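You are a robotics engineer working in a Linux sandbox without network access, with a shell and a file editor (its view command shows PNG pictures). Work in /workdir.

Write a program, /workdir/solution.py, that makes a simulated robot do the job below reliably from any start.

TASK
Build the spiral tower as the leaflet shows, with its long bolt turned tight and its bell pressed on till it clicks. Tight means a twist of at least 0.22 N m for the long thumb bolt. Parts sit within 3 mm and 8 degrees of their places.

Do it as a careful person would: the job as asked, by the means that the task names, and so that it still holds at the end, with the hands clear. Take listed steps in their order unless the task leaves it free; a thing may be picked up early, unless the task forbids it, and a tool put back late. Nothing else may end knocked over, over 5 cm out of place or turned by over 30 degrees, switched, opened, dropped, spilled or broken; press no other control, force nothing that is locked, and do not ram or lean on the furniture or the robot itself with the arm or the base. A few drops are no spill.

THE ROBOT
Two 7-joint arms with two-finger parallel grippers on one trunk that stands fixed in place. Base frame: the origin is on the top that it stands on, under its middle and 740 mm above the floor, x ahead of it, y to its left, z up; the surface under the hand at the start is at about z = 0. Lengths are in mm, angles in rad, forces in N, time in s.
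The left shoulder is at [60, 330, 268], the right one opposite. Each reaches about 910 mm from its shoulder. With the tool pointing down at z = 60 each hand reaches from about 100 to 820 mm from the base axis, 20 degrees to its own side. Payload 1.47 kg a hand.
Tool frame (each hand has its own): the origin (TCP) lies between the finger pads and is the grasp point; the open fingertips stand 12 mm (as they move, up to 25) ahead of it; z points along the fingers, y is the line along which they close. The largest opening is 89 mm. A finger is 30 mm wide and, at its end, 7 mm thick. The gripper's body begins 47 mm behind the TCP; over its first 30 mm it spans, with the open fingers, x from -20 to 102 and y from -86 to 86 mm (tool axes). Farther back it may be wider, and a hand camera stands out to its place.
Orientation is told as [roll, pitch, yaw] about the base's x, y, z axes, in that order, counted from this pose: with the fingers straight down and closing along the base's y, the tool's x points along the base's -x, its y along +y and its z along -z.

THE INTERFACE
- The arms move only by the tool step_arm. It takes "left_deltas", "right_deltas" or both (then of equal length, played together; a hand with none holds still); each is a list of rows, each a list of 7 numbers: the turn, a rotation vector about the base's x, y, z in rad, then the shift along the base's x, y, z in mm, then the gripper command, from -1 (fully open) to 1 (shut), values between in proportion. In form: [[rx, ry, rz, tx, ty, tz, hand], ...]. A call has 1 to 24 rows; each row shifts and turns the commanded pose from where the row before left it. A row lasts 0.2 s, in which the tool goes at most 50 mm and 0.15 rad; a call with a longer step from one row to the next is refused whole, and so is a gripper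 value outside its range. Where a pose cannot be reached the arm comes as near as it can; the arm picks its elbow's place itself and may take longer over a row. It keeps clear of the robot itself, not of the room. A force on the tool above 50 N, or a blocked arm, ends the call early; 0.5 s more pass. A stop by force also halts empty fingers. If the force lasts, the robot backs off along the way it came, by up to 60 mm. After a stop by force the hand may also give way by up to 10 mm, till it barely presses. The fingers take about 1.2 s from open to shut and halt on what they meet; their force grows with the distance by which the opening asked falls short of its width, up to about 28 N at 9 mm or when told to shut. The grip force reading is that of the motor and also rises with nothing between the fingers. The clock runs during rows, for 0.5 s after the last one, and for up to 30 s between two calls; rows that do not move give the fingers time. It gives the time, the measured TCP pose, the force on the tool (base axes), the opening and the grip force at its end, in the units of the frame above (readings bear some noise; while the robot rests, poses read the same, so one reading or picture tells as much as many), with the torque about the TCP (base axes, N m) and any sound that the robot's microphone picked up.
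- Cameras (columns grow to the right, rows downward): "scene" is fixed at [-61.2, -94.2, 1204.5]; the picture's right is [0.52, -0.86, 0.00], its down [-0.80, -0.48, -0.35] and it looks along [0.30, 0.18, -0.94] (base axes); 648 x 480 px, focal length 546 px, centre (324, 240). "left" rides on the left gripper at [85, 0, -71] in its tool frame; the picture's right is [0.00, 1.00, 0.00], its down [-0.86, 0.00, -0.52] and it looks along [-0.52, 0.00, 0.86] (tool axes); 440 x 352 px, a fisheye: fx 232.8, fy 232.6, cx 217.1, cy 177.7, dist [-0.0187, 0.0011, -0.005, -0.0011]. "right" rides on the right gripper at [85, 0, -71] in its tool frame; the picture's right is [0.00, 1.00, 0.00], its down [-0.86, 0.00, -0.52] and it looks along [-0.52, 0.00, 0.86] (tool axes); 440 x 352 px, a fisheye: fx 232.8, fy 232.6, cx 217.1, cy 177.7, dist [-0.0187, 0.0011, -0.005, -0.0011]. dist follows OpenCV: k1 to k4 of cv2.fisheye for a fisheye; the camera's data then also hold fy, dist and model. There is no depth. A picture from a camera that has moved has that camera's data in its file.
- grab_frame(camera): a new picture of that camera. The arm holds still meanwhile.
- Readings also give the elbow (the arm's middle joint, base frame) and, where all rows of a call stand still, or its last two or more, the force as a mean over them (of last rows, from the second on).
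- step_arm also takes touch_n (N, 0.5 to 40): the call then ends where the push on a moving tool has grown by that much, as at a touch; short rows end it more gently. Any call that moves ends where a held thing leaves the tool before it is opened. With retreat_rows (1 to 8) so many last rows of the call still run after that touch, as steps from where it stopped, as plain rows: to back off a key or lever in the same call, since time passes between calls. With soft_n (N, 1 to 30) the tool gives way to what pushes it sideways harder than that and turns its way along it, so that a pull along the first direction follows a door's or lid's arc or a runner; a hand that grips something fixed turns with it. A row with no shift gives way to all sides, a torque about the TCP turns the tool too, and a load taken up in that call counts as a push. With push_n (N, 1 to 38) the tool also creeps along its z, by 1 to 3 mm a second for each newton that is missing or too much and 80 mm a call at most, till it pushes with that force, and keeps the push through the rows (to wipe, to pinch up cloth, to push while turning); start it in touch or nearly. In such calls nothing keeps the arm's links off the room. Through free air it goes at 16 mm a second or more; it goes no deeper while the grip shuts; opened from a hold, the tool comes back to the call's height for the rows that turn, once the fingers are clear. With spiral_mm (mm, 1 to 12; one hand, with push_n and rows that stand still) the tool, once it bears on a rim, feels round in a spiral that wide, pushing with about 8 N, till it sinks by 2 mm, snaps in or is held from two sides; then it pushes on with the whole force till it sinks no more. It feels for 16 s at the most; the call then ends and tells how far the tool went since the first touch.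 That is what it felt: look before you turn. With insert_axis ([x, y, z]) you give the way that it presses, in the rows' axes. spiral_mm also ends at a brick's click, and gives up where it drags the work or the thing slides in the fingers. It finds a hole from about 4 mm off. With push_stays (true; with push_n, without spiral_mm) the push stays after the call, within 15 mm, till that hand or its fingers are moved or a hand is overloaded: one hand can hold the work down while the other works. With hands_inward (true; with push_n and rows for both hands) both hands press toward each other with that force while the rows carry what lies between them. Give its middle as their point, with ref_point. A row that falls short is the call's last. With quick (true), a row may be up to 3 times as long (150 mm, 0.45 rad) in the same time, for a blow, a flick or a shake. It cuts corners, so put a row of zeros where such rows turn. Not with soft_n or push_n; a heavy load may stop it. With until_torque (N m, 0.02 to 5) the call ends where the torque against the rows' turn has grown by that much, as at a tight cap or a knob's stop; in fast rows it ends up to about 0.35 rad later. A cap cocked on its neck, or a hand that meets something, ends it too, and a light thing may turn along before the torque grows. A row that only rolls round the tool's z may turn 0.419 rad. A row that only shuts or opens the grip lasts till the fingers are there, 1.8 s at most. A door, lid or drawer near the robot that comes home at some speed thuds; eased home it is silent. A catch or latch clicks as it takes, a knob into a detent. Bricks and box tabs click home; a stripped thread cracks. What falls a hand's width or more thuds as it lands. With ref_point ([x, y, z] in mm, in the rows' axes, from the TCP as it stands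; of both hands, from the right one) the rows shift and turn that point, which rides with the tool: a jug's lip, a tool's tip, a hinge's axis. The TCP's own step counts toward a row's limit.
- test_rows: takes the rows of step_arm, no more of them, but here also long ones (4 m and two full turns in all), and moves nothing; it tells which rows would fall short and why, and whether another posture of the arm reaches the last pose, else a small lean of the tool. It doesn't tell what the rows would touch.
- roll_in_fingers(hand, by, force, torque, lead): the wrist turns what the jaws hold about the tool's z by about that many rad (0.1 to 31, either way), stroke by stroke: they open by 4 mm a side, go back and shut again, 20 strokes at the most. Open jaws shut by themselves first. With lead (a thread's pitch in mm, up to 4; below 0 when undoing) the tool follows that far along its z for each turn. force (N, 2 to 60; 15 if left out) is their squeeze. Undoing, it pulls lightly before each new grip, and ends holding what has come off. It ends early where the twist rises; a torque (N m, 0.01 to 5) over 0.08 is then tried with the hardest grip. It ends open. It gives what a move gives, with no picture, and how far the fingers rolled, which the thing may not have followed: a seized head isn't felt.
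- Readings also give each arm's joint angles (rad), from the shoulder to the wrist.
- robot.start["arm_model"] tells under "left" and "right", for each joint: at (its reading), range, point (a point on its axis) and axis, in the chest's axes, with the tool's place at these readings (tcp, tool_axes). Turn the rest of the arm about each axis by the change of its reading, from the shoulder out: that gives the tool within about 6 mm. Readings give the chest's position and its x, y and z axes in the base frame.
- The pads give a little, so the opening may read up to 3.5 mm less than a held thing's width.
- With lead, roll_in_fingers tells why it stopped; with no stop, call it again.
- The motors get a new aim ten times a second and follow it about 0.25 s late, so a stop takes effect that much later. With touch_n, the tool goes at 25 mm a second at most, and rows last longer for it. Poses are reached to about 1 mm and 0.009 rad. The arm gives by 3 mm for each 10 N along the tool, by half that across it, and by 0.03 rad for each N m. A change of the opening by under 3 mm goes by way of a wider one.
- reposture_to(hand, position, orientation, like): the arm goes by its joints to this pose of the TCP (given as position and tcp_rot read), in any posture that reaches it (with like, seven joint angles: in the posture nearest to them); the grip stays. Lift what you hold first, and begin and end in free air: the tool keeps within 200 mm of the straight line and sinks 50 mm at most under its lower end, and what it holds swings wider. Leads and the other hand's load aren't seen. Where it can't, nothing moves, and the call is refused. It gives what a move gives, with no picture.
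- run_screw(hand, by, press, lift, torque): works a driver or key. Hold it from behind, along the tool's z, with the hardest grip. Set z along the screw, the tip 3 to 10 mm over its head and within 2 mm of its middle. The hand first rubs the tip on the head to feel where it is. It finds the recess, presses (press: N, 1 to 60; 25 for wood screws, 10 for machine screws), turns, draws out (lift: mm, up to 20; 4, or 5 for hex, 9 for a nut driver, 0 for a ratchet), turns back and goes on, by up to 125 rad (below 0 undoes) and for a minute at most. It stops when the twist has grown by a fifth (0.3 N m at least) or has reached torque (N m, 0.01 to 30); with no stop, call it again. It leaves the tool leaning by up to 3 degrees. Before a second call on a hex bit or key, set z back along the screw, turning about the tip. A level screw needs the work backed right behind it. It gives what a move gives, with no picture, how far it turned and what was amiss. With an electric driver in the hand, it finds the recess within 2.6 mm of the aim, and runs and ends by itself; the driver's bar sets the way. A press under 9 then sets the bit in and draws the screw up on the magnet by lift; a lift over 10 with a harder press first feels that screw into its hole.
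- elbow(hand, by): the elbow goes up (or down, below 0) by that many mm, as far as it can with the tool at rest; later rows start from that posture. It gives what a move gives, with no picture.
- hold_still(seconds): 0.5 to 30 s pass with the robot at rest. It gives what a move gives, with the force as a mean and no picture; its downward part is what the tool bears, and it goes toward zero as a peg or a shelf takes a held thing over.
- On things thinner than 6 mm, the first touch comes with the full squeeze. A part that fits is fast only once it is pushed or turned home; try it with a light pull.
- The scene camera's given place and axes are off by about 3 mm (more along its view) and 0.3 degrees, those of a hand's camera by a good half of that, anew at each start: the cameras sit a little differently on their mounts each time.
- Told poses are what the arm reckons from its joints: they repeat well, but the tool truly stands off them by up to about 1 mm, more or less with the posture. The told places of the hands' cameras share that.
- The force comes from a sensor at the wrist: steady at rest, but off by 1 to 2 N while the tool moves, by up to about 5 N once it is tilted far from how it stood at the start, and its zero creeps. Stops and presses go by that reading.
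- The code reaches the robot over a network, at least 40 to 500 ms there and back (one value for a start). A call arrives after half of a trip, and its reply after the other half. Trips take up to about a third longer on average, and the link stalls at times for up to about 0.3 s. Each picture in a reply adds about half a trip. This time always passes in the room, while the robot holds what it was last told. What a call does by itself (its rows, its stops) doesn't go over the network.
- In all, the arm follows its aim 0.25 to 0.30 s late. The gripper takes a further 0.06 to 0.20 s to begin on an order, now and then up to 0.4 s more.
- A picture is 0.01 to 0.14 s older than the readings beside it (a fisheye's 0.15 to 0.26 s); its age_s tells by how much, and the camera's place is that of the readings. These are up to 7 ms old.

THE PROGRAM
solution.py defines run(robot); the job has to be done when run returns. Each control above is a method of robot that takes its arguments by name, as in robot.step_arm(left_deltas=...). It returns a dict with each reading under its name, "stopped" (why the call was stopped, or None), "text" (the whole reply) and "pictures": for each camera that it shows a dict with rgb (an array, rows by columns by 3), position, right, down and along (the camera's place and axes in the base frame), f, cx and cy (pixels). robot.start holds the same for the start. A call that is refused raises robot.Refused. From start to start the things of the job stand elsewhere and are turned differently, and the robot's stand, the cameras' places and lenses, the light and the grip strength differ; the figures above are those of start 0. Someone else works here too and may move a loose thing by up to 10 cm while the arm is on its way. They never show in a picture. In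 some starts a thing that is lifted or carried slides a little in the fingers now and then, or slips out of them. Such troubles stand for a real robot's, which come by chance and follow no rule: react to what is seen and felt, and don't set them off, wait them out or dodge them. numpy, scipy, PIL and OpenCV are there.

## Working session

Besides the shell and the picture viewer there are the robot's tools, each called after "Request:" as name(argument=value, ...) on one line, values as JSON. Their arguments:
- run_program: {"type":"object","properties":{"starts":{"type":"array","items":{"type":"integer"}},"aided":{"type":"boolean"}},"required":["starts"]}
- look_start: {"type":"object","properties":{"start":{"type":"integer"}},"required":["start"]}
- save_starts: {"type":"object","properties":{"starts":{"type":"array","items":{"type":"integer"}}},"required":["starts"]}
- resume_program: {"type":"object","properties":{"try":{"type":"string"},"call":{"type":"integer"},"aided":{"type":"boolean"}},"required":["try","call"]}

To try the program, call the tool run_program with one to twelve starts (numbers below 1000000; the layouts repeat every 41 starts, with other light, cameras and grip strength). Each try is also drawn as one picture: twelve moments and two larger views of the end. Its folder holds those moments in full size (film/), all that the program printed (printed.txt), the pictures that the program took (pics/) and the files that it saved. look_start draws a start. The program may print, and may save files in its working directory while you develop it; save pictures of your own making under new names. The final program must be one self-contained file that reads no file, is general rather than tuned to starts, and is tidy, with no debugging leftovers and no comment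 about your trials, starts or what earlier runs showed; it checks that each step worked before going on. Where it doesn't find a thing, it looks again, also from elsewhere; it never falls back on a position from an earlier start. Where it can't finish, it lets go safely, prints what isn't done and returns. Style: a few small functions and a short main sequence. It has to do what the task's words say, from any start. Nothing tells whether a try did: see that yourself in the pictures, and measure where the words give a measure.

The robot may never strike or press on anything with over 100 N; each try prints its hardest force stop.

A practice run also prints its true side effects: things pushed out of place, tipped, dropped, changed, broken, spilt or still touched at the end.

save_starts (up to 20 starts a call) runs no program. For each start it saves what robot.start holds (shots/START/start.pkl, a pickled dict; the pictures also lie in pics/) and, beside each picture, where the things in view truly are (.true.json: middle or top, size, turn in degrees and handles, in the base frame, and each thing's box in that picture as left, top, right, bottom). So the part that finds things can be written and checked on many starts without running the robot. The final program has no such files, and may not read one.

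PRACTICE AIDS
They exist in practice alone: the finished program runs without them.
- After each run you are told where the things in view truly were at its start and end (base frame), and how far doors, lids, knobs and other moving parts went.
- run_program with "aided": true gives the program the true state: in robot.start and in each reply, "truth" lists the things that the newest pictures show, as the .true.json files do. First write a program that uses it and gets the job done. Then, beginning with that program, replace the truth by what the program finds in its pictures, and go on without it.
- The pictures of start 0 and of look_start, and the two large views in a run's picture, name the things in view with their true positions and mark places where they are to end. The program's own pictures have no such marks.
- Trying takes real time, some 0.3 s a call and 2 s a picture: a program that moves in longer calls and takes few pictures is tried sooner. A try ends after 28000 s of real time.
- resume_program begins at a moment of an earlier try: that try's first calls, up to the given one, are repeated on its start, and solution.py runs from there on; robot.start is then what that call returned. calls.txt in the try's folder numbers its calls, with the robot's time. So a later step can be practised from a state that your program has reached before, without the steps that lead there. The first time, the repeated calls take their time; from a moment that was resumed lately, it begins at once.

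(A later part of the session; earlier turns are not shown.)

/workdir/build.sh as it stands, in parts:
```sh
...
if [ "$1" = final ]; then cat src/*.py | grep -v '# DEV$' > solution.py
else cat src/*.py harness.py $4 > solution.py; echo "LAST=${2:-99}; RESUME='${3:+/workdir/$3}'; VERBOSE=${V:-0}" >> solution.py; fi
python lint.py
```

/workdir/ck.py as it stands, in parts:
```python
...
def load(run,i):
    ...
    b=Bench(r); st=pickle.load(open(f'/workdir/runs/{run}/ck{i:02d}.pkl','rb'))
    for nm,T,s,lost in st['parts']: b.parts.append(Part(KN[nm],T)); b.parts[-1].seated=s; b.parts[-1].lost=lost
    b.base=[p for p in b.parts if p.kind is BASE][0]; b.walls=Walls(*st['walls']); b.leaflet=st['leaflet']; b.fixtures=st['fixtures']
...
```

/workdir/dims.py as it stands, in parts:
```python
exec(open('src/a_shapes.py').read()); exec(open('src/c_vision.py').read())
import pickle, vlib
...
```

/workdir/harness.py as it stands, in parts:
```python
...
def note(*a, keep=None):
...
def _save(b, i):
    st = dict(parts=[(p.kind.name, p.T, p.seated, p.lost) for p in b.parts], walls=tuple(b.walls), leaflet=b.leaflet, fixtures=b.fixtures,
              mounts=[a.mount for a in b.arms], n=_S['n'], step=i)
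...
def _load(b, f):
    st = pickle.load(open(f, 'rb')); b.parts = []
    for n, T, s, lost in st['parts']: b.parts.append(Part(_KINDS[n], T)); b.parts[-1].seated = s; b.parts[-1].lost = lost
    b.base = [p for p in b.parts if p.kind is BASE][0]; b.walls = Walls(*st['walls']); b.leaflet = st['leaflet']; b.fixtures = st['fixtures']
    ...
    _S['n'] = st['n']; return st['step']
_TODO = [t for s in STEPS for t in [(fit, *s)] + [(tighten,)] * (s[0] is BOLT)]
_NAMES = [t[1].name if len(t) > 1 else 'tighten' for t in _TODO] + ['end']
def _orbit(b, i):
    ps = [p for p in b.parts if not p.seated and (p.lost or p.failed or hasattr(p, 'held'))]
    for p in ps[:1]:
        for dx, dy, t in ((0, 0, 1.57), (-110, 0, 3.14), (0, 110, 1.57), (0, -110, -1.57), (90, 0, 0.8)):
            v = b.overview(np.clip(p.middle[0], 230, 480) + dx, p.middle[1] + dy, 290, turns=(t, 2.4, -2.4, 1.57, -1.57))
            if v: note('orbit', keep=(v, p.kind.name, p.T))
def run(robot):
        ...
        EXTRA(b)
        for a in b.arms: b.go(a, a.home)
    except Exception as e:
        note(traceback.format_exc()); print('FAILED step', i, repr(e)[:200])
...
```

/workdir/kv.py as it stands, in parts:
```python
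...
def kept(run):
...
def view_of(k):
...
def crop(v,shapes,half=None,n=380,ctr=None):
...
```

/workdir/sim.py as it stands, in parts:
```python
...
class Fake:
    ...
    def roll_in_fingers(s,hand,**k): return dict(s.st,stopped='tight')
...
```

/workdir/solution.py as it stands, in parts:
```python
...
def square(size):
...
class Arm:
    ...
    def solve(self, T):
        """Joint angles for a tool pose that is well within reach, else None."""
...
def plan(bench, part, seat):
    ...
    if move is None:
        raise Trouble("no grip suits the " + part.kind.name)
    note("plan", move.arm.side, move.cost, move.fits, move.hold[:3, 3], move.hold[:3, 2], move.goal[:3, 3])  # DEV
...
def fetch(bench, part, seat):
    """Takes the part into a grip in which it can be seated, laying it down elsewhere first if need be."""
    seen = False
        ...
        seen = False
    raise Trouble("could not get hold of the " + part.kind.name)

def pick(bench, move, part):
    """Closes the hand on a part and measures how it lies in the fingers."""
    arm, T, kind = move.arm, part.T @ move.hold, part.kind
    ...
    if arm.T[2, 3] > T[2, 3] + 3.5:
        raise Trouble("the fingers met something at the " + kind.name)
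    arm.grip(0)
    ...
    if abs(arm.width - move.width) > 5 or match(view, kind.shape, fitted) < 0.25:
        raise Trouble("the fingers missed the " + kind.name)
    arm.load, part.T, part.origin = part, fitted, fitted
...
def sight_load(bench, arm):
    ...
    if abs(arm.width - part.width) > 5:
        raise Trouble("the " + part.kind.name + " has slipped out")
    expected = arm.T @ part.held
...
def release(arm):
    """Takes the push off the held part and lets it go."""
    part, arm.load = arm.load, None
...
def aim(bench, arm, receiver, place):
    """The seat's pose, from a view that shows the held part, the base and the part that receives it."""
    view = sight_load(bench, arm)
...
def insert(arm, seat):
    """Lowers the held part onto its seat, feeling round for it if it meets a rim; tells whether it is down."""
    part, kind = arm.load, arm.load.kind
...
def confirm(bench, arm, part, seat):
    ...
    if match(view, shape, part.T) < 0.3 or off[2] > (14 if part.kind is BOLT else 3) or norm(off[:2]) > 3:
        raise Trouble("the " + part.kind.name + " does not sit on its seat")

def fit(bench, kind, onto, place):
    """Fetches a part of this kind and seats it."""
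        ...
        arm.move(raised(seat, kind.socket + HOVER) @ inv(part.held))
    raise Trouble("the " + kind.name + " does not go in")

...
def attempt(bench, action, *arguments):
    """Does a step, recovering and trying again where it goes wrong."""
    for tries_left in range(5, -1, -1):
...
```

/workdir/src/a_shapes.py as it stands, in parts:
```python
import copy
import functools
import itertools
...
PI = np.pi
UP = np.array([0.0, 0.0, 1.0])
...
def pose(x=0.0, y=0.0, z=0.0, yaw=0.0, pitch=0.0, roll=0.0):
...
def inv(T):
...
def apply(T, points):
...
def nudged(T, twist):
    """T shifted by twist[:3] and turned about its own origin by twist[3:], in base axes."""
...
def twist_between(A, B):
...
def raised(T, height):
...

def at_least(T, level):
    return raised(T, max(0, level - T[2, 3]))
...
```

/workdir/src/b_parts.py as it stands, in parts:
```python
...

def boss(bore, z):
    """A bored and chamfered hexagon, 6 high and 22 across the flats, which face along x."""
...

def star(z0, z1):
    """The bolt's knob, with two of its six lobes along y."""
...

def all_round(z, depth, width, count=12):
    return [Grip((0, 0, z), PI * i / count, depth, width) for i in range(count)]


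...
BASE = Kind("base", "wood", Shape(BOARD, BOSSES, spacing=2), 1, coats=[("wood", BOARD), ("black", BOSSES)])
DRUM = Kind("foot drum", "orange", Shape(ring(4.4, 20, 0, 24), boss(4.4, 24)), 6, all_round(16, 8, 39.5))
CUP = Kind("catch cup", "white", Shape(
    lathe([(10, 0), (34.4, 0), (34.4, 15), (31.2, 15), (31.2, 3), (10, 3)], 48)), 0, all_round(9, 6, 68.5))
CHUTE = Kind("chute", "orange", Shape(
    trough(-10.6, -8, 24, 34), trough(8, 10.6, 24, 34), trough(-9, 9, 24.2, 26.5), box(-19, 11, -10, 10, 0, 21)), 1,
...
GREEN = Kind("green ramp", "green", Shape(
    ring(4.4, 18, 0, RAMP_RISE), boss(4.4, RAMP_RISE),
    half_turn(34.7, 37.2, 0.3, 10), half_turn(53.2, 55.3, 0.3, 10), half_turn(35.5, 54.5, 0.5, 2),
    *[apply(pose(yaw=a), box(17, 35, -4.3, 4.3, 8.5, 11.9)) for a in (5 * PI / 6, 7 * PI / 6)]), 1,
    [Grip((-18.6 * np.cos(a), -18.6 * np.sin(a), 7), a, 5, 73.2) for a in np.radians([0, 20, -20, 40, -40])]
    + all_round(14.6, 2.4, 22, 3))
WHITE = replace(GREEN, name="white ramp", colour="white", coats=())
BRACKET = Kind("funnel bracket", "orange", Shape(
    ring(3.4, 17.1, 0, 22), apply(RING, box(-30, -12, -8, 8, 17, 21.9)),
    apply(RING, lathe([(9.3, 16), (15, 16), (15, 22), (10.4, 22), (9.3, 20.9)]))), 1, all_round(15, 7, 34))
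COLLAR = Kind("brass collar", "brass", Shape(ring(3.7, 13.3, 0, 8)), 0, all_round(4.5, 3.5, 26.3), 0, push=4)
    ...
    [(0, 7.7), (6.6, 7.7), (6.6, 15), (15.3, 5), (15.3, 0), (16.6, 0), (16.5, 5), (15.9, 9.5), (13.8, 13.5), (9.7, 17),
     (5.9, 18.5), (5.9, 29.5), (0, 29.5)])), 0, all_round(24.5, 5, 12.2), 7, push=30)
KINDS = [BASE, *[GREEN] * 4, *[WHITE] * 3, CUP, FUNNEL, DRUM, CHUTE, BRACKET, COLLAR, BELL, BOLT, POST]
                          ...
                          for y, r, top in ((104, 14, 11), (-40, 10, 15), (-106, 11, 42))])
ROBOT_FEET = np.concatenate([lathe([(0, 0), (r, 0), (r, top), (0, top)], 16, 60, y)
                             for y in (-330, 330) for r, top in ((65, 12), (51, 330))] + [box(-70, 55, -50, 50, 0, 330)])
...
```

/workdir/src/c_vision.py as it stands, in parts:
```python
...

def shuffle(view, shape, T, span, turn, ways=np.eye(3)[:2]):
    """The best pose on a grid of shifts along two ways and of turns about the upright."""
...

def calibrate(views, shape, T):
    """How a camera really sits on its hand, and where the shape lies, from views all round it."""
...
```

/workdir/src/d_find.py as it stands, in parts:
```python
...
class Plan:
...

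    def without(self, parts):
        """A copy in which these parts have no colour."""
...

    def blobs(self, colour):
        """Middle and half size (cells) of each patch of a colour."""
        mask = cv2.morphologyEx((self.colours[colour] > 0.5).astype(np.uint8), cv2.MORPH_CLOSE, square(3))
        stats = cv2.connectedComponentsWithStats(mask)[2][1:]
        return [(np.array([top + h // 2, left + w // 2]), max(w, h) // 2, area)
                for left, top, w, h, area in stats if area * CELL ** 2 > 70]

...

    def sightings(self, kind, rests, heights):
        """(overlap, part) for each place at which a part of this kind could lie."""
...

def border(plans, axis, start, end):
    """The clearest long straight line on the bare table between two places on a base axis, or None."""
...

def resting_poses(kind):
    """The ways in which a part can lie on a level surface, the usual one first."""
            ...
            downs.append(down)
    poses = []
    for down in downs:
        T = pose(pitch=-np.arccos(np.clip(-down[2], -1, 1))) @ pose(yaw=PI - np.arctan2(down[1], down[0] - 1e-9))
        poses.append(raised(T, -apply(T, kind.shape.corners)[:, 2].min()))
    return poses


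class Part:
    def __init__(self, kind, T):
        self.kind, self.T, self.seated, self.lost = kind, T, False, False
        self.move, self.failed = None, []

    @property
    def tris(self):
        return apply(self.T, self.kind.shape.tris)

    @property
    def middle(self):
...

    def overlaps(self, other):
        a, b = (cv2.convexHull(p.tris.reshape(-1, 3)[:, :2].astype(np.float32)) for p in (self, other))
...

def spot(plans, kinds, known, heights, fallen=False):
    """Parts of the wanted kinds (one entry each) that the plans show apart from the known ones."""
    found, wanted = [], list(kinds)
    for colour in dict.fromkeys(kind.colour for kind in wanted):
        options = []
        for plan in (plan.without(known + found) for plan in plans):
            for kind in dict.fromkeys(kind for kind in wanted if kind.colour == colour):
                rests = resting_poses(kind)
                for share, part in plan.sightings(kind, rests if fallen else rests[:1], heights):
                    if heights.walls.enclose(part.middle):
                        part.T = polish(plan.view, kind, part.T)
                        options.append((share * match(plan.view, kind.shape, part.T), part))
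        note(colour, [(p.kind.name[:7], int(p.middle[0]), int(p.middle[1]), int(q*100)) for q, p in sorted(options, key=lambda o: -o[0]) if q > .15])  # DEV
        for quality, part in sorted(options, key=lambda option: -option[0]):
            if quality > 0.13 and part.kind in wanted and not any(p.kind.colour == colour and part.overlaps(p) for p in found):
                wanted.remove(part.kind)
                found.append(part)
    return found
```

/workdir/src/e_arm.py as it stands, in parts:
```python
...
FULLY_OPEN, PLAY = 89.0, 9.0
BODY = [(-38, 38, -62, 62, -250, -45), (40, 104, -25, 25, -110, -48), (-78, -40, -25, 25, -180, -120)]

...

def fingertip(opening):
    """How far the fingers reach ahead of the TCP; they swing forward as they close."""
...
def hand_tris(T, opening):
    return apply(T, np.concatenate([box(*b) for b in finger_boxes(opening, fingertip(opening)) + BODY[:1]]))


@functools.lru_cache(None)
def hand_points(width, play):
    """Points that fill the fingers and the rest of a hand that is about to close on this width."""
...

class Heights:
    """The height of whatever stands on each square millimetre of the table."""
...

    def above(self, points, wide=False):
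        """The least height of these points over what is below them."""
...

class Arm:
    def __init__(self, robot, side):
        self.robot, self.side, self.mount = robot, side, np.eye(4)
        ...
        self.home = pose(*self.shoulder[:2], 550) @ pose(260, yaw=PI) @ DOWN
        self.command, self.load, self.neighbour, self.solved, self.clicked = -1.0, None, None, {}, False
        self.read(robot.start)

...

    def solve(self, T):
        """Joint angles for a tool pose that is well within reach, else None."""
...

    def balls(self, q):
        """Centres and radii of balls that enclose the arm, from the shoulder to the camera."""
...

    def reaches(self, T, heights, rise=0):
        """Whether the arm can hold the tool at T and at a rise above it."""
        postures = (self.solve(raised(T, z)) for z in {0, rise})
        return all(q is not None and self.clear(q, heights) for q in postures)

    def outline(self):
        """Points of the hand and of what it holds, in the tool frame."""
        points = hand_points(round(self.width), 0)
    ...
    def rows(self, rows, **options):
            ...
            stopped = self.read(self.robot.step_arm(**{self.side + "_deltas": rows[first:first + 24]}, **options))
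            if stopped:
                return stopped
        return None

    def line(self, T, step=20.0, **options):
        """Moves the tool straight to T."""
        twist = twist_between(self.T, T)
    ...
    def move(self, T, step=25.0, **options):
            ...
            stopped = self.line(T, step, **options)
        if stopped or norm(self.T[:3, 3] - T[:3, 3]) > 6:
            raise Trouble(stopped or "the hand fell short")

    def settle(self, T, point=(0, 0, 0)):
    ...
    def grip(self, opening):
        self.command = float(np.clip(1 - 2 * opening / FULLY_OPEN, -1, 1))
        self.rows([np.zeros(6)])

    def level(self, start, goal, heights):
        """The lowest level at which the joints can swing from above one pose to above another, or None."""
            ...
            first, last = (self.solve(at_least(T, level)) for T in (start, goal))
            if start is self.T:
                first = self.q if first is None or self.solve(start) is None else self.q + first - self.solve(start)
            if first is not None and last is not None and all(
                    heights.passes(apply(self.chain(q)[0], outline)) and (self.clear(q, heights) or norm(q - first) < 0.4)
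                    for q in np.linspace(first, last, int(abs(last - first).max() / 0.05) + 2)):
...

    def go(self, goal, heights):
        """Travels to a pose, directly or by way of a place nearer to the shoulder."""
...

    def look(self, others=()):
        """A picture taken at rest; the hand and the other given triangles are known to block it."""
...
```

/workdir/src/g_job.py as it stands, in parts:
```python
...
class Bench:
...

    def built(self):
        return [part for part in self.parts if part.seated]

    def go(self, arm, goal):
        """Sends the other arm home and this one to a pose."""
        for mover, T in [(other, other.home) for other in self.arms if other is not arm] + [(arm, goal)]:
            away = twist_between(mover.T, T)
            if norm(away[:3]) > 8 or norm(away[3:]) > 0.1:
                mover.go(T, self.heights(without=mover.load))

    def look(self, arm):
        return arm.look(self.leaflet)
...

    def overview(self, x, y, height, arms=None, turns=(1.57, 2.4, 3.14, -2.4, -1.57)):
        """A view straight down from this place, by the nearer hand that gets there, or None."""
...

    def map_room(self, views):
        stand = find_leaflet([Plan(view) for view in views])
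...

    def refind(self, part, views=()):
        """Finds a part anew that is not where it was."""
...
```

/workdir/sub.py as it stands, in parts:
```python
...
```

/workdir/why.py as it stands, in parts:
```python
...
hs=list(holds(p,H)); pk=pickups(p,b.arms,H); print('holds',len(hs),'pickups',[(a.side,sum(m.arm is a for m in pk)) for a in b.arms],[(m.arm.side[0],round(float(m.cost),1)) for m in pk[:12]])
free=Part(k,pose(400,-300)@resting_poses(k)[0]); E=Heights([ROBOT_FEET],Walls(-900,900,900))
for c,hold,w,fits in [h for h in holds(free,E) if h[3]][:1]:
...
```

View /workdir/tmp/k.png

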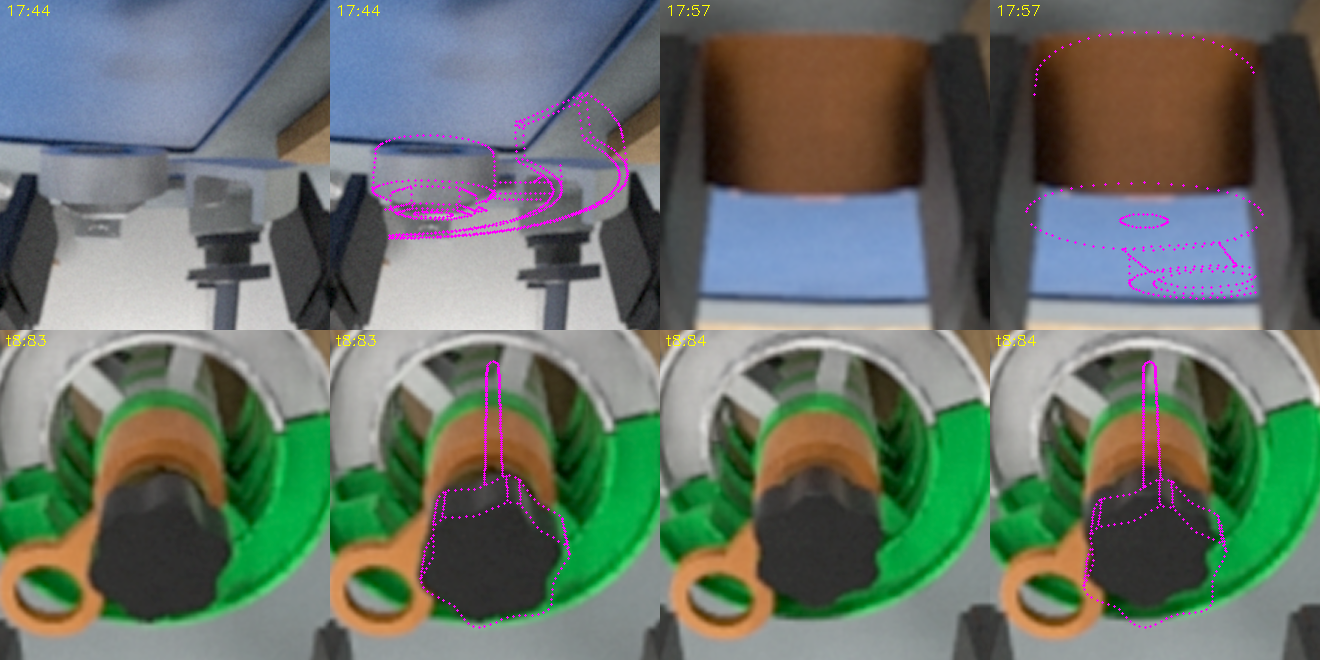

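```bash
cd /workdir; W=150 ./lg 017_start17 | sed -n '/step 8 /,/step 9 /p' | head -16; W=150 ./lg 017_start17 | sed -n '/step 10 /,$p' | head -12; cat > tmp/s4.py <<'E'
import sys; sys.path.insert(0,'/workdir')
from kv import *
def star2(n,R,r,w,z0=145,z1=158):
    outline = [(q, PI / 2 + i * 2*PI / n + turn) for i in range(n) for q, turn in ((R, -w), (R, w), (r, PI / n))]
    return loft([[(0, 0, z) if axis else (r * np.cos(a), r * np.sin(a), z) for axis, z in ((True, z0), (False, z0), (False, z1), (True, z1))] for r, a in outline], True)
ims=[]
for run,i in (('017_start8',83),('017_start8',84),('017_start1',74),('017_start1',75)):
    k=kept(run)[i]; v=view_of(k); res=[]
    for n,R,r,w in ((6,17,13.8,.085),(7,16.5,14,.1),(8,16.5,14,.1),(7,16,14,.1),(6,16.5,14,.2),(5,17,14,.2)):
        s=Shape(star2(n,R,r,w)); best=[]
        for dz in (0,-3,-6):
          for a in np.arange(6)*2*PI/n/6:
            T=refine([v],s,raised(k[4],dz)@pose(yaw=a),[1,1,3,1e-3,1e-3,.1]); best.append((match(v,s,T),T))
        m,T=max(best,key=lambda b:b[0]); res.append((m,s,T)); print(f'{n}:{m:.2f} z{T[2,3]:.1f}',end='  ')
    print(); m,s,T=max(res,key=lambda b:b[0]); ims.append(crop(v,[(s,T)],n=330)[1])
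cv2.imwrite('tmp/k.png',vlib.grid(ims,4))
E
OMP_NUM_THREADS=1 python tmp/s4.py
```

```text
283 426/624 === step 8 white ramp
283 426/625 plan left 4.93 False [-15.93  -9.95  28.54] [-0.37  0.44 -0.82] [358.3  179.23   3.98]
288 435/633 locate white ramp [0.63 0.59] [193.82 314.56  -0.01] [ 1.44  1.14 -0.01 -0.   -0.   -0.01] #42
288 435/634 plan left 4.26 False [-15.93  -9.95  28.48] [-0.37  0.44 -0.82] [358.36 179.19   3.98]
296 446/642 down None [0.31 0.05 0.63 0.   0.   0.  ] [0.1 0.3 0.6]
299 449/646 gripped 74.0 0.6 [-0.25  0.24  0.23  0.   -0.01 -0.02] #43
304 454/652 in hand 74.0 0.11 [ 0.22 -0.08  1.66  0.01 -0.    0.01] #44
308 461/659 plan left 3.13 True [-0.   -0.   37.16] [ 0.  0. -1.] [333.27 -15.01 105.81]
312 465/663 locate white ramp [0.69 0.64] [362.13 179.75   4.  ] [ 3.77  0.55  0.02 -0.   -0.   -0.01] #45
312 465/664 plan left 2.52 True [ 0.   -0.   37.17] [-0. -0. -1.] [333.27 -15.01 105.81]
320 476/671 down None [-0.63  0.45  0.14  0.    0.   -0.  ] [0.1 0.1 0.4]
323 479/675 gripped 21.9 0.64 [-0.45 -0.28  0.07 -0.01  0.    0.  ] #46
327 484/681 in hand 21.9 0.53 [-0.08  0.28  0.08  0.    0.    0.01] #47
327 484/681 base 0.74 371 [-0.6  -0.09  0.22]
327 484/681 aim 0.62 560 [ 0.42  0.34 -0.62] #48
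330 489/691 insert None [ 1.3  -0.88  0.02 -0.    0.    0.  ] [-1.9  2.5 12.8]
364 534/759 === step 10 funnel bracket
364 534/760 plan right 3.71 False [ 1.9  -7.11 30.78] [-0.11  0.41 -0.91] [445.06 -79.27   0.  ]
369 544/773 locate funnel bracket [0.68 0.65] [ 170.57 -255.92   -0.  ] [ 0.07 -0.02 -0.   -0.    0.    0.  ] #55
369 544/774 plan right 3.03 False [ 1.9  -7.11 30.78] [-0.11  0.41 -0.91] [445.18 -79.23   0.  ]
374 553/783 down None [ 0.41  0.87 -0.68  0.   -0.    0.  ] [-0.2 -0.2 -0.7]
377 556/788 gripped 34.0 0.59 [-1.06  0.26 -0.11 -0.    0.01  0.  ] #56
382 562/805 in hand 33.5 0.16 [ 0.22  0.03  5.52  0.02  0.01 -0.  ] #57
383 566/810 TROUBLE stopped in row 3 (right hand): the force on the tool changed by as much as was asked; the commanded pose now lies on the row's lin
390 575/828 in hand 33.5 0.09 [-0.    0.08 -1.36 -0.02  0.01  0.  ] #58
391 578/833 Traceback (most recent call last):
<run_path>.Trouble: stopped in row 3 (right hand): the force on the tool changed by as much as was asked; the commanded pose now lies on the row's lin

6:0.54 z25.6  7:0.46 z26.8  8:0.37 z24.7  7:0.54 z25.5  6:0.56 z25.1  5:0.44 z23.4  
6:0.53 z20.3  7:0.37 z20.6  8:0.31 z20.1  7:0.45 z19.4  6:0.51 z20.4  5:0.36 z19.9  
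6:0.45 z28.2  7:0.36 z27.3  8:0.24 z26.3  7:0.35 z24.9  6:0.36 z26.3  5:0.31 z24.8  
6:0.43 z20.0  7:0.33 z20.3  8:0.21 z20.7  7:0.41 z20.3  6:0.29 z20.3  5:0.30 z19.6  
```

View /workdir/tmp/k.png

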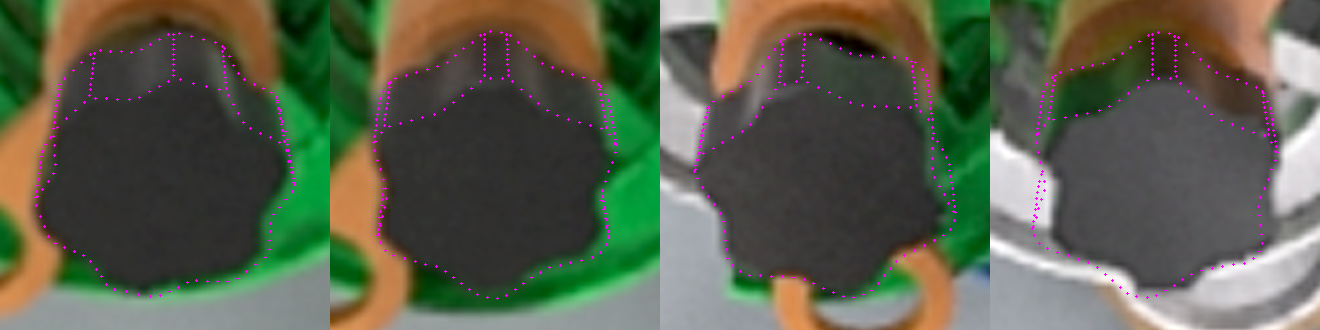

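```bash
cd /workdir; cat tmp/x1.py; ls runs/018_start1; head -c 3500 runs/018_start1/log.txt
```

```text
def run(robot):
    _S['log'] = open('log.txt', 'w'); b = Bench(robot); L, R = b.arms; out = []
    b.walls = Walls(-800, 800, 700); b.fixtures = []
    b.go(R, pose(360, -330, 200, PI / 2) @ DOWN)
    for cam in (0, 1.57, 2.6):
        b.go(R, pose(360, -330, 200, PI + cam) @ DOWN)
        for z in (30, 100):
            for tilt in (0, 15, 25, 35, 45, 60):
                for r in (100, 120, 140, 160, 180, 200, 220):
                    T = pose(60 + r, -330, z, 0, np.radians(tilt)) @ pose(yaw=PI + cam) @ DOWN
                    tw = twist_between(R.T, T)
                    t = robot.test_rows(right_deltas=[[*map(float, tw[3:]), *map(float, tw[:3]), -1.0]])
                    out.append((cam, z, tilt, r, R.solve(T), t['text'], {k: v for k, v in t.items() if k != 'text'}))
    pickle.dump(out, open('out.pkl', 'wb'))
calls.txt
film
film.png
log.txt
out.pkl
pics
printed.txt
solution.py
```

```bash
cd /workdir; cat > tmp/s5.py <<'E'
import pickle,re,collections
o=pickle.load(open('runs/018_start1/out.pkl','rb'))
c=collections.Counter(re.sub(r'[-0-9.]+','N',x[5]) for x in o)
for t,n in c.most_common(6): print(n,t[:330].replace('\n',' | '))
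print(o[0][6].keys())
d=collections.defaultdict(str)
for cam,z,tilt,r,q,t,_ in o:
    ch='o' if 'every row is in reach' in t else 'B' if "robot's body" in t else 'x'
    if ch!='o' and 'another posture' in t and 'no other' not in t.lower(): ch=ch.lower()+'' if ch=='B' else 'p'
    d[cam,z,tilt]+=ch+("'" if q is not None else ' ')
for z in (30,100):
    for tilt in (0,15,25,35,45,60): print(z,tilt,*[d[cam,z,tilt] for cam in (0,1.57,2.6)],sep='\t')
E
python tmp/s5.py
```

```text
204 every row is in reach
20 right hand would fall short: row N (row N: the arm would meet the robot's body; short by N mm and N rad; no clear posture reaches the last pose from here; it does with the tool turned by [N, N, N] rad about the base axes)
14 right hand would fall short: row N (row N: the arm would meet the robot's body; short by N mm and N rad; no clear posture reaches the last pose from here)
4 right hand would fall short: row N (row N: joint N, N at its end (N is at the shoulder); short by N mm and N rad; no clear posture reaches the last pose from here; it does with the tool turned by [N, N, N] rad about the base axes)
3 right hand would fall short: row N (row N: joint N at its end (N is at the shoulder); short by N mm and N rad; no clear posture reaches the last pose from here; it does with the tool turned by [N, N, N] rad about the base axes)
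2 right hand would fall short: row N (row N: joint N, N at its end (N is at the shoulder); short by N mm and N rad; another posture of the arm reaches the last pose)
dict_keys(['stopped', 'right hand would fall short', 'pictures'])
30	0	x x p p o o o 	B x x B o o o 	x x x b o o o 
30	15	B o o o o'o'o'	B x B o o'o'o'	B B o o o'o'o'
30	25	o o o'o'o'o'o'	B B o'o'o'o'o'	B o o'o'o'o'o'
30	35	o'o'o'o'o'o'o'	B'B'o'o'o'o'o'	B'o'o'o'o'o'o'
30	45	o'o'o'o'o'o'o'	B'B'o'o'o'o'o'	B'o'o'o'o'o'o'
30	60	o'o'o'o'o'o'o'	B'o'o'o'o'o'o'	B'o'o'o'o'o'o'
100	0	x p o o o o o'	B B B o o o o'	B B x o o o o'
100	15	o o o o'o'o'o'	B B o o'o'o'o'	B o o o'o'o'o'
100	25	o o'o'o'o'o'o'	B B'o'o'o'o'o'	B o'o'o'o'o'o'
100	35	o'o'o'o'o'o'o'	B'B'o'o'o'o'o'	B'o'o'o'o'o'o'
100	45	o'o'o'o'o'o'o'	B'o'o'o'o'o'o'	o'o'o'o'o'o'o'
100	60	o'o'o'o'o'o'o'	B'o'o'o'o'o'o'	o'o'o'o'o'o'o'
```

```bash
cd /workdir; cp -r src tmp/src_old; cat > tmp/e1.py <<'E'
import sys; sys.path.insert(0,'/workdir')
from sub import *
sub('src/a_shapes.py',
('''def at_least(T, level):''','''def near(A, B, distance, angle):
    away = twist_between(A, B)
    return norm(away[:3]) < distance and norm(away[3:]) < angle


def at_least(T, level):'''),
('''import copy
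''','''import contextlib
import copy
'''))
between('src/b_parts.py','def boss(bore, z):','def star(','''def hexed(profile, hexagonal):
    """Like lathe, but the loop's first points sweep hexagons, whose flats face along x."""
    sections = []
    for i in range(24):
        angle, swell = PI / 2 + i * PI / 12, 1 / np.cos((i % 4 - 2) * PI / 12)
        loop = [(r * swell if k < hexagonal else r, z) for k, (r, z) in enumerate(profile)]
        sections.append([(r * np.cos(angle), r * np.sin(angle), z) for r, z in loop])
    return loft(sections, True)


def boss(bore, z):
    return hexed([(11, z), (11, z + 4.7), (9.8, z + 5.9), (bore + 1.2, z + 5.9), (bore, z + 4.7), (bore, z)], 3)


def hub(bore, radius, height):
    """A bored cylinder with a socket for a boss underneath."""
    return hexed([(11.4, 6.3), (11.4, 0), (radius, 0), (radius, height), (bore, height), (bore, 6.3)], 2)


''')
sub('src/b_parts.py',
('''def all_round(z, depth, width, count=12):
    return [Grip((0, 0, z), PI * i / count, depth, width) for i in range(count)]
''','''def all_round(z, depth, width, count=12, fits=True):
    return [Grip((0, 0, z), PI * i / count, depth, width, fits) for i in range(count)]


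def radial(radius, z, degrees, depth, width, fits=True):
    """Grips that close along a radius of the part."""
    return [Grip((radius * np.cos(a), radius * np.sin(a), z), a, depth, width, fits) for a in np.radians(degrees)]
'''),
('Shape(ring(4.4, 20, 0, 24), boss(4.4, 24))','Shape(hub(4.4, 20, 24), boss(4.4, 24))'),
('ring(4.4, 18, 0, RAMP_RISE), boss','hub(4.4, 18, RAMP_RISE), boss'),
('ring(3.4, 17.1, 0, 22), apply','hub(3.4, 17.1, 22), apply'),
('''    [Grip((-18.6 * np.cos(a), -18.6 * np.sin(a), 7), a, 5, 73.2) for a in np.radians([0, 20, -20, 40, -40])]
    + all_round(14.6, 2.4, 22, 3))''','''    radial(18.6, 7, range(140, 221, 20), 5, 73.2) + all_round(14.6, 2.4, 22, 3) + radial(0, 7, (70, 90, 110), 5, 36, False)
    + radial(43.3, 16, (110, 130), 4, 24, False) + radial(43.3, 7, [250], 4, 24, False))'''),
('''(31.2, 3), (10, 3)], 48)), 0, all_round(9, 6, 68.5))''','''(31.2, 3), (10, 3)], 48)), 0,
    all_round(9, 6, 68.5) + radial(31, 10, range(0, 360, 30), 5, 7, False))'''),
('''    apply(RING, lathe([(9.3, 16), (15, 16), (15, 22), (10.4, 22), (9.3, 20.9)]))), 1, all_round(15, 7, 34))''',
'''    apply(RING, lathe([(9.3, 16), (15, 16), (15, 22), (10.4, 22), (9.3, 20.9)]))), 1, all_round(15, 7, 34))'''),
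('all_round(24.5, 5, 12.2), 7, push=30)','all_round(24.5, 5, 12.2), 7, push=34)'))
between('src/b_parts.py','ROBOT_FEET =',None,'''COLUMNS = np.array([(60, -330), (60, 330)])
POSTS = [(0, 0, 38, 330)] + [(x, y, r, top) for x, y in COLUMNS for r, top in ((65, 12), (51, 330))]
ROBOT = np.concatenate([lathe([(0, 0), (r, 0), (r, top), (0, top)], 16, x, y) for x, y, r, top in POSTS])


class Step(NamedTuple):
    """A part of the leaflet, the part that receives it, and its place in the base's frame."""
    kind: Kind
    onto: Kind
    place: np.ndarray


RAMPS = [DRUM, GREEN, WHITE, GREEN, WHITE, GREEN, WHITE, GREEN]
TOP = raised(TOWER, 24 + 7 * RAMP_RISE)
STEPS = [Step(DRUM, BASE, TOWER),
         Step(CUP, BASE, WELL),
         Step(CHUTE, BASE, pose(-4.6, -32, BOARD_TOP)),
         *[Step(RAMPS[i + 1], RAMPS[i], raised(TOWER, 24 + i * RAMP_RISE) @ pose(yaw=i * PI)) for i in range(7)],
         Step(BRACKET, GREEN, TOP),
         Step(COLLAR, BRACKET, raised(TOP, 22)),
         Step(BOLT, COLLAR, raised(TOP, 30 - BOLT_LENGTH)),
         Step(POST, BASE, raised(WELL, 6 - 12.7)),
         Step(FUNNEL, BRACKET, raised(TOP @ RING, 22 - 8.5)),
         Step(BELL, POST, raised(WELL, 6 + 22.3 - 7.7))]
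''')
between('src/c_vision.py','def shuffle(','def calibrate(','''def shuffle(view, shape, T, span, turn, frame=None):
    """The best pose on a grid of shifts in a frame's xy plane and of turns about its z; by default a level frame."""
    frame = pose(*T[:3, 3]) if frame is None else frame
    shifts = np.array(list(itertools.product(np.linspace(-span, span, 15), repeat=2))) @ frame[:3, :2].T
    size = norm(apply(inv(frame) @ T, shape.corners)[:, :2]).max()
    steps, best = int(np.ceil(turn * max(size, 25) / 2.5)), (-1, T)
    for angle in np.linspace(-turn, turn, 2 * steps + 1):
        turned = frame @ pose(yaw=angle) @ inv(frame) @ T
        index = view.edges(shape, turned)
        if len(index):
            pixels = view.project(apply(turned, shape.points[index]) + shifts[:, None])
            scores = view.agreement(pixels, view.across(shape, turned, index)[1])
            best = max(best, (scores.max(), pose(*shifts[scores.argmax()]) @ turned), key=lambda option: option[0])
    return best[1]


def refine(views, shape, T, doubt, reaches=(4, 3, 3, 2, 2, 2)):
    """The pose at which the shape's edges lie on the pictures' lines; doubt tells how far off T may be."""
    expected, stiffness = T, np.diag(1 / np.square(doubt))
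    for reach in reaches:
        H, b = stiffness.copy(), stiffness @ twist_between(T, expected)
        for view in views:
            points, slope, gap, weight = view.equations(shape, T, reach)
            J = np.c_[slope, np.cross(points - T[:3, 3], slope)]
            H += J.T @ (J * weight[:, None])
            b += J.T @ (weight * gap)
        T = nudged(T, np.linalg.solve(H, b))
    return T


def evidence(views, shape, T):
    """The length of edge that the pictures bear out, less that which they do not."""
    return sum((match(view, shape, T) - 0.25) * len(view.edges(shape, T)) for view in views)


def best_fit(views, shape, poses):
    """The free pose that the views bear out best, sought by shaking and refining the better of these."""
    shake, best = np.random.default_rng(0), []
    spread = np.repeat([4, min(0.15, 8 / norm(shape.corners).max())], 3)
    for keep in (4, 2, 1, 1):
        fits = [refine(views, shape, T, 2 * spread, (8, 6, 5, 4, 3, 2, 2)) for T in poses]
        best = sorted(best + [(evidence(views, shape, T), T) for T in fits], key=lambda fit: -fit[0])[:keep]
        poses = [nudged(T, shake.normal(size=6) * spread) for _, T in best for _ in range(12 // keep)]
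    return best[0][1]


''')
E
python tmp/e1.py; sed -i 's/ROBOT_FEET/ROBOT/g' src/*.py kv.py why.py sim.py; grep -n "ROBOT_FEET" *.py | grep -v solution.py | cut -c1-80 | head
```

```text
(no output)
```

```bash
cd /workdir; cat > tmp/e2.py <<'E'
import sys; sys.path.insert(0,'/workdir')
from sub import *
between('src/d_find.py','    def without(self, parts):','    def blobs(','''    def without(self, parts, only=None):
        """A copy in which these parts, or only their pieces of one colour, have no colour."""
        taken = np.zeros(self.seen.shape, np.uint8)
        for part in parts:
            for colour, tris in part.kind.coats:
                if only in (None, colour):
                    fill(taken, self.cast(apply(part.T, tris)), itertools.repeat(1))
        free, rest = cv2.dilate(taken, square(5)) == 0, copy.copy(self)
        rest.colours = {name: sure * free for name, sure in self.colours.items()}
        return rest

''')
between('src/d_find.py','    def sightings(','def border(','''    def sightings(self, kind, heights, fallen):
        """(overlap, part) for each place at which a part of this kind could lie; a fallen one in any way, on anything."""
        least = 0.1 * np.prod(np.sort(np.ptp(kind.coats[0][1].reshape(-1, 3), axis=0))[1:]) / CELL ** 2
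        found, plan = [], self
        for _ in range(2):
            for middle, half in plan.blobs(kind.colour, least):
                point = PLACES[tuple(middle)]
                levels, top = [heights.floor(point) * (kind not in (BASE, TRAY))], heights.met(self.view.eye, point)
                levels += [top] * bool(fallen and 40 < top < 200)
                for rest, level in itertools.product(resting_poses(kind)[:None if fallen else 1], levels):
                    share, T = plan.best_pose(kind, raised(rest, level), middle, half)
                    if share > 0.3:
                        found.append((share, Part(kind, T)))
            plan = self.without([part for _, part in found])
        return found


''')
sub('src/d_find.py',
('''    def blobs(self, colour):
        """Middle and half size (cells) of each patch of a colour."""''','''    def blobs(self, colour, least):
        """Middle and half size of each patch of a colour that has at least so many cells."""'''),
('''max(w, h) // 2, area)
                for left, top, w, h, area in stats if area * CELL ** 2 > 70]''','''max(w, h) // 2)
                for left, top, w, h, area in stats if area > max(least, 17)]'''),
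('def resting_poses(kind):','@functools.lru_cache(None)\ndef resting_poses(kind):'),
('''    poses = []
    for down in downs:
        T = pose(pitch=-np.arccos(np.clip(-down[2], -1, 1))) @ pose(yaw=PI - np.arctan2(down[1], down[0] - 1e-9))
        poses.append(raised(T, -apply(T, kind.shape.corners)[:, 2].min()))
    return poses
''','''    return [grounded(kind, pose(pitch=-np.arccos(np.clip(-z, -1, 1))) @ pose(yaw=PI - np.arctan2(y, x - 1e-9)))
            for x, y, z in downs]


def grounded(kind, T, level=0.0):
    """The pose, raised or lowered until the part's lowest point is at this level."""
    return raised(T, level - apply(T, kind.shape.corners)[:, 2].min())


def unspun(kind, T):
    """The pose of a round part that lies on its side, told so that its x points up."""
    return T @ pose(yaw=np.arctan2(T[2, 1], T[2, 0])) if not kind.turns and abs(T[2, 2]) < 0.9 else T


def lies_as_usual(kind, T):
    return resting_poses(kind)[0][2, :3] @ T[2, :3] > 0.98
'''))
between('src/d_find.py','class Part:','    @property\n    def tris','''class Part:
    """A thing on the bench and what is known of it."""

    def __init__(self, kind, T, lost=False):
        self.kind, self.T, self.lost = kind, T, lost
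        self.step = None                 # the step of the leaflet that it fills
        self.tried = []                  # the moves by which it has been reached for
        self.held = self.origin = None   # its pose in the hand, and where it was picked up

''')
sub('src/d_find.py',('''    def overlaps(self, other):''','''    def turned_round(self):
        return pose(*self.middle, PI) @ pose(*-self.middle) @ self.T

    def overlaps(self, other):'''))
between('src/d_find.py','def spot(',None,'''def spot(plans, kinds, known, heights, fallen=False):
    """Parts of the wanted kinds (one entry each) that the plans show apart from the known ones, the surest first."""
    found, wanted = [], list(kinds)
    for colour in dict.fromkeys(kind.colour for kind in wanted):
        options = []
        for plan in (plan.without(known + found, colour if fallen else None) for plan in plans):
            for kind in dict.fromkeys(kind for kind in wanted if kind.colour == colour):
                for share, part in plan.sightings(kind, heights, fallen):
                    if heights.walls.enclose(part.middle):
                        part.T = polish(plan.view, kind, part.T)
                        options.append((share * match(plan.view, kind.shape, part.T), part))
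        note(colour, [(p.kind.name[:7], *map(int, p.middle), int(q*100)) for q, p in sorted(options, key=lambda o: -o[0])[:6] if q > .08])  # DEV
        for quality, part in sorted(options, key=lambda option: -option[0]):
            taken = any(other.kind.colour == colour and part.overlaps(other) for other in found)
            if quality > (0.06 if fallen else 0.13) and part.kind in wanted and not taken:
                wanted.remove(part.kind)
                found.append(part)
    return found
''')
sub('src/e_arm.py',
('BODY = [(-38, 38, -62, 62, -250, -45), (40, 104, -25, 25, -110, -48), (-78, -40, -25, 25, -180, -120)]',
 'BODY = [(-38, 38, -62, 62, -250, -76), (-22, 38, -62, 62, -76, -45), (40, 104, -25, 25, -110, -48),\n        (-78, -40, -25, 25, -180, -120)]'),
('BODY[:1]','BODY[:2]'),
('''def fingertip(opening):''','''class NoWay(Trouble):
    """The hand cannot get to a pose."""


def fingertip(opening):'''),
('''    def above(self, points, wide=False):''','''    def met(self, eye, point):
        """The height at which the line of sight to a point first comes close to something."""
        ray = np.linspace(eye, point, 100)
        return np.max(ray[:, 2] * (ray[:, 2] <= self.at(ray, wide=True)))

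    def above(self, points, wide=False):'''),
('''class Heights:''','''def shuns_columns(T):
    """Whether open fingers at T keep the distance from the arms' columns that the robot insists on."""
    points = apply(T, FINGER_CORNERS)
    return np.all(norm(points[:, None, :2] - COLUMNS) > np.where(points[:, 2:] < 40, 81, 73))


FINGER_CORNERS = np.array([(x, y * side, z) for x in (-15, 0, 15) for side in (1, -1)
                           for y, z in ((51, 12), (55, -15), (84, -47), (40, -47), (15, 24))])


class Heights:'''),
('''        self.command, self.load, self.neighbour, self.solved, self.clicked = -1.0, None, None, {}, False
''','''        self.command, self.load, self.clicked = -1.0, None, False
        self.neighbour, self.solved, self.barred = None, {}, []
'''))
between('src/e_arm.py','    def solve(self, T):','    def balls(','''    def posture(self, T):
        """Joint angles for a tool pose, whatever the joints' ranges; None if it is too far."""
        key = tuple(np.round(np.r_[T[:3, 3], 200 * T[:3, 2]]))
        if key not in self.solved:
            q = self.bend(T) if norm(T[:3, 3] - 247 * T[:3, 2] - self.shoulder) < 730 else None
            self.solved[key] = None if q is None else (q, *self.chain(q))
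        if self.solved[key] is None:
            return None
        q, now, _, axes = self.solved[key]
        return np.r_[q[:6], np.arctan2(np.cross(now[:3, 0], T[:3, 0]) @ axes[6], now[:3, 0] @ T[:3, 0])]

    def solve(self, T):
        """Joint angles for a tool pose that is well within reach, else None."""
        q = self.posture(T)
        return q if q is not None and np.all((JOINT_RANGES[:, 0] < q) & (q < JOINT_RANGES[:, 1])) else None

''')
sub('src/e_arm.py',('''class Arm:
''','''JOINT_RANGES = np.array([(-2.6, 2.6), (-1.2, 1.8), (-1, 1), (0.65, 3.06), (-1.3, 1.3), (0.2, 2.7), (-2.85, 2.85)])


class Arm:
'''))
between('src/e_arm.py','    def reaches(','    def outline(','''    def reaches(self, T, heights, rise=0):
        """Whether the arm can hold the tool at T and at a rise above it."""
        poses = [raised(T, z) for z in {0, rise}]
        return (all(self.solve(P) is not None and self.clear(self.solve(P), heights) for P in poses)
                and shuns_columns(T) and not any(near(P, bar, 25, 0.22) for P in poses for bar in self.barred))

''')
sub('src/e_arm.py',('''        if stopped or norm(self.T[:3, 3] - T[:3, 3]) > 6:
            raise Trouble(stopped or "the hand fell short")
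''','''        if stopped:
            raise Trouble(stopped)
        if norm(self.T[:3, 3] - T[:3, 3]) > 6:
            self.barred.append(T)
            raise NoWay("the hand fell short")
'''),
('''        self.rows([np.zeros(6)])

    def level(''','''        self.wait()

    def wait(self, rows=1):
        self.rows([np.zeros(6)] * rows)

    def level('''),
('''            if start is self.T:
                first = self.q if first is None or self.solve(start) is None else self.q + first - self.solve(start)
''','''            if start is self.T:
                here, there = self.posture(start), self.posture(at_least(start, level))
                first = self.q if here is None or there is None else self.q + wrap(there - here)
'''),
('''        self.rows([np.zeros(6)])
        picture''','''        self.wait()
        picture'''))
between('src/e_arm.py','    def go(self, goal','    def look(','''    def routes(self, goal, heights):
        """Clear ways to a pose as (stop, level) pairs: the direct one, then those by a place nearer to the shoulder."""
        detours = [[pose(*self.shoulder[:2], z, bearing) @ pose(reach, yaw=PI) @ DOWN]
                   for z, reach, bearing in itertools.product((200, 320), (380, 290), (0, 0.5, -0.5, 1, -1))]
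        for stops in [[]] + detours:
            levels = []
            for start, stop in zip([self.T] + stops, stops + [goal]):
                levels.append(None if None in levels else self.level(start, stop, heights))
            if None not in levels:
                yield zip(stops + [goal], levels)

    def go(self, goal, heights):
        """Travels to a pose; one that cannot be reached is barred from later plans."""
        routes = itertools.islice(self.routes(goal, heights), 2)
        if not any(all(self.swing(stop, level) for stop, level in route) for route in routes):
            self.barred.append(goal)
            raise NoWay("there is no clear way")

''')
E
python tmp/e2.py
cat > src/f_plan.py <<'E'


# ---------------------------------------------------------------- choosing grips

LOOK_HEIGHT, HOVER = 70.0, 24.0
LEANS = np.radians([0, 180, *[side * lean for lean in (15, 25, 35, *range(45, 180, 10)) for side in (1, -1)]])


class Move(NamedTuple):
    cost: float
    arm: Arm
    hold: np.ndarray         # the tool's pose in the part's frame
    width: float
    skew: float = np.inf     # how far the hand leans from the best way of seating the part
    goal: np.ndarray = None
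    seats: bool = False      # whether the goal is the part's seat


def skew(kind, hold):
    """Most parts are best seated with an upright hand; the bolt with a leaning one whose camera sees its tip."""
    return abs(np.arctan2(hold[2, 0], -hold[2, 2]) + 0.7 * (kind is BOLT))


def bite(grip, hold):
    """How far the line that a grip touches reaches into the pads of a hand that holds the part so."""
    x, _, z = apply(inv(hold), grip.point + np.outer(np.linspace(-1, 1, 5), grip.depth * UP)).T
    return np.minimum(fingertip(grip.width) - z, 1.5 * (15 - abs(x))).max()


def holds(part, heights):
    """(cost, hold, width, skew) for each way in which a hand could close on the part as it lies."""
    for grip, flip, lean in itertools.product(part.kind.grips, (0, PI), LEANS):
        turn = pose(*grip.point, grip.angle - PI / 2 + flip, lean) @ DOWN
        slopes = (part.T @ turn)[2, :3]
        tilt = np.arccos(np.clip(-slopes[2], -1, 1))
        options = []
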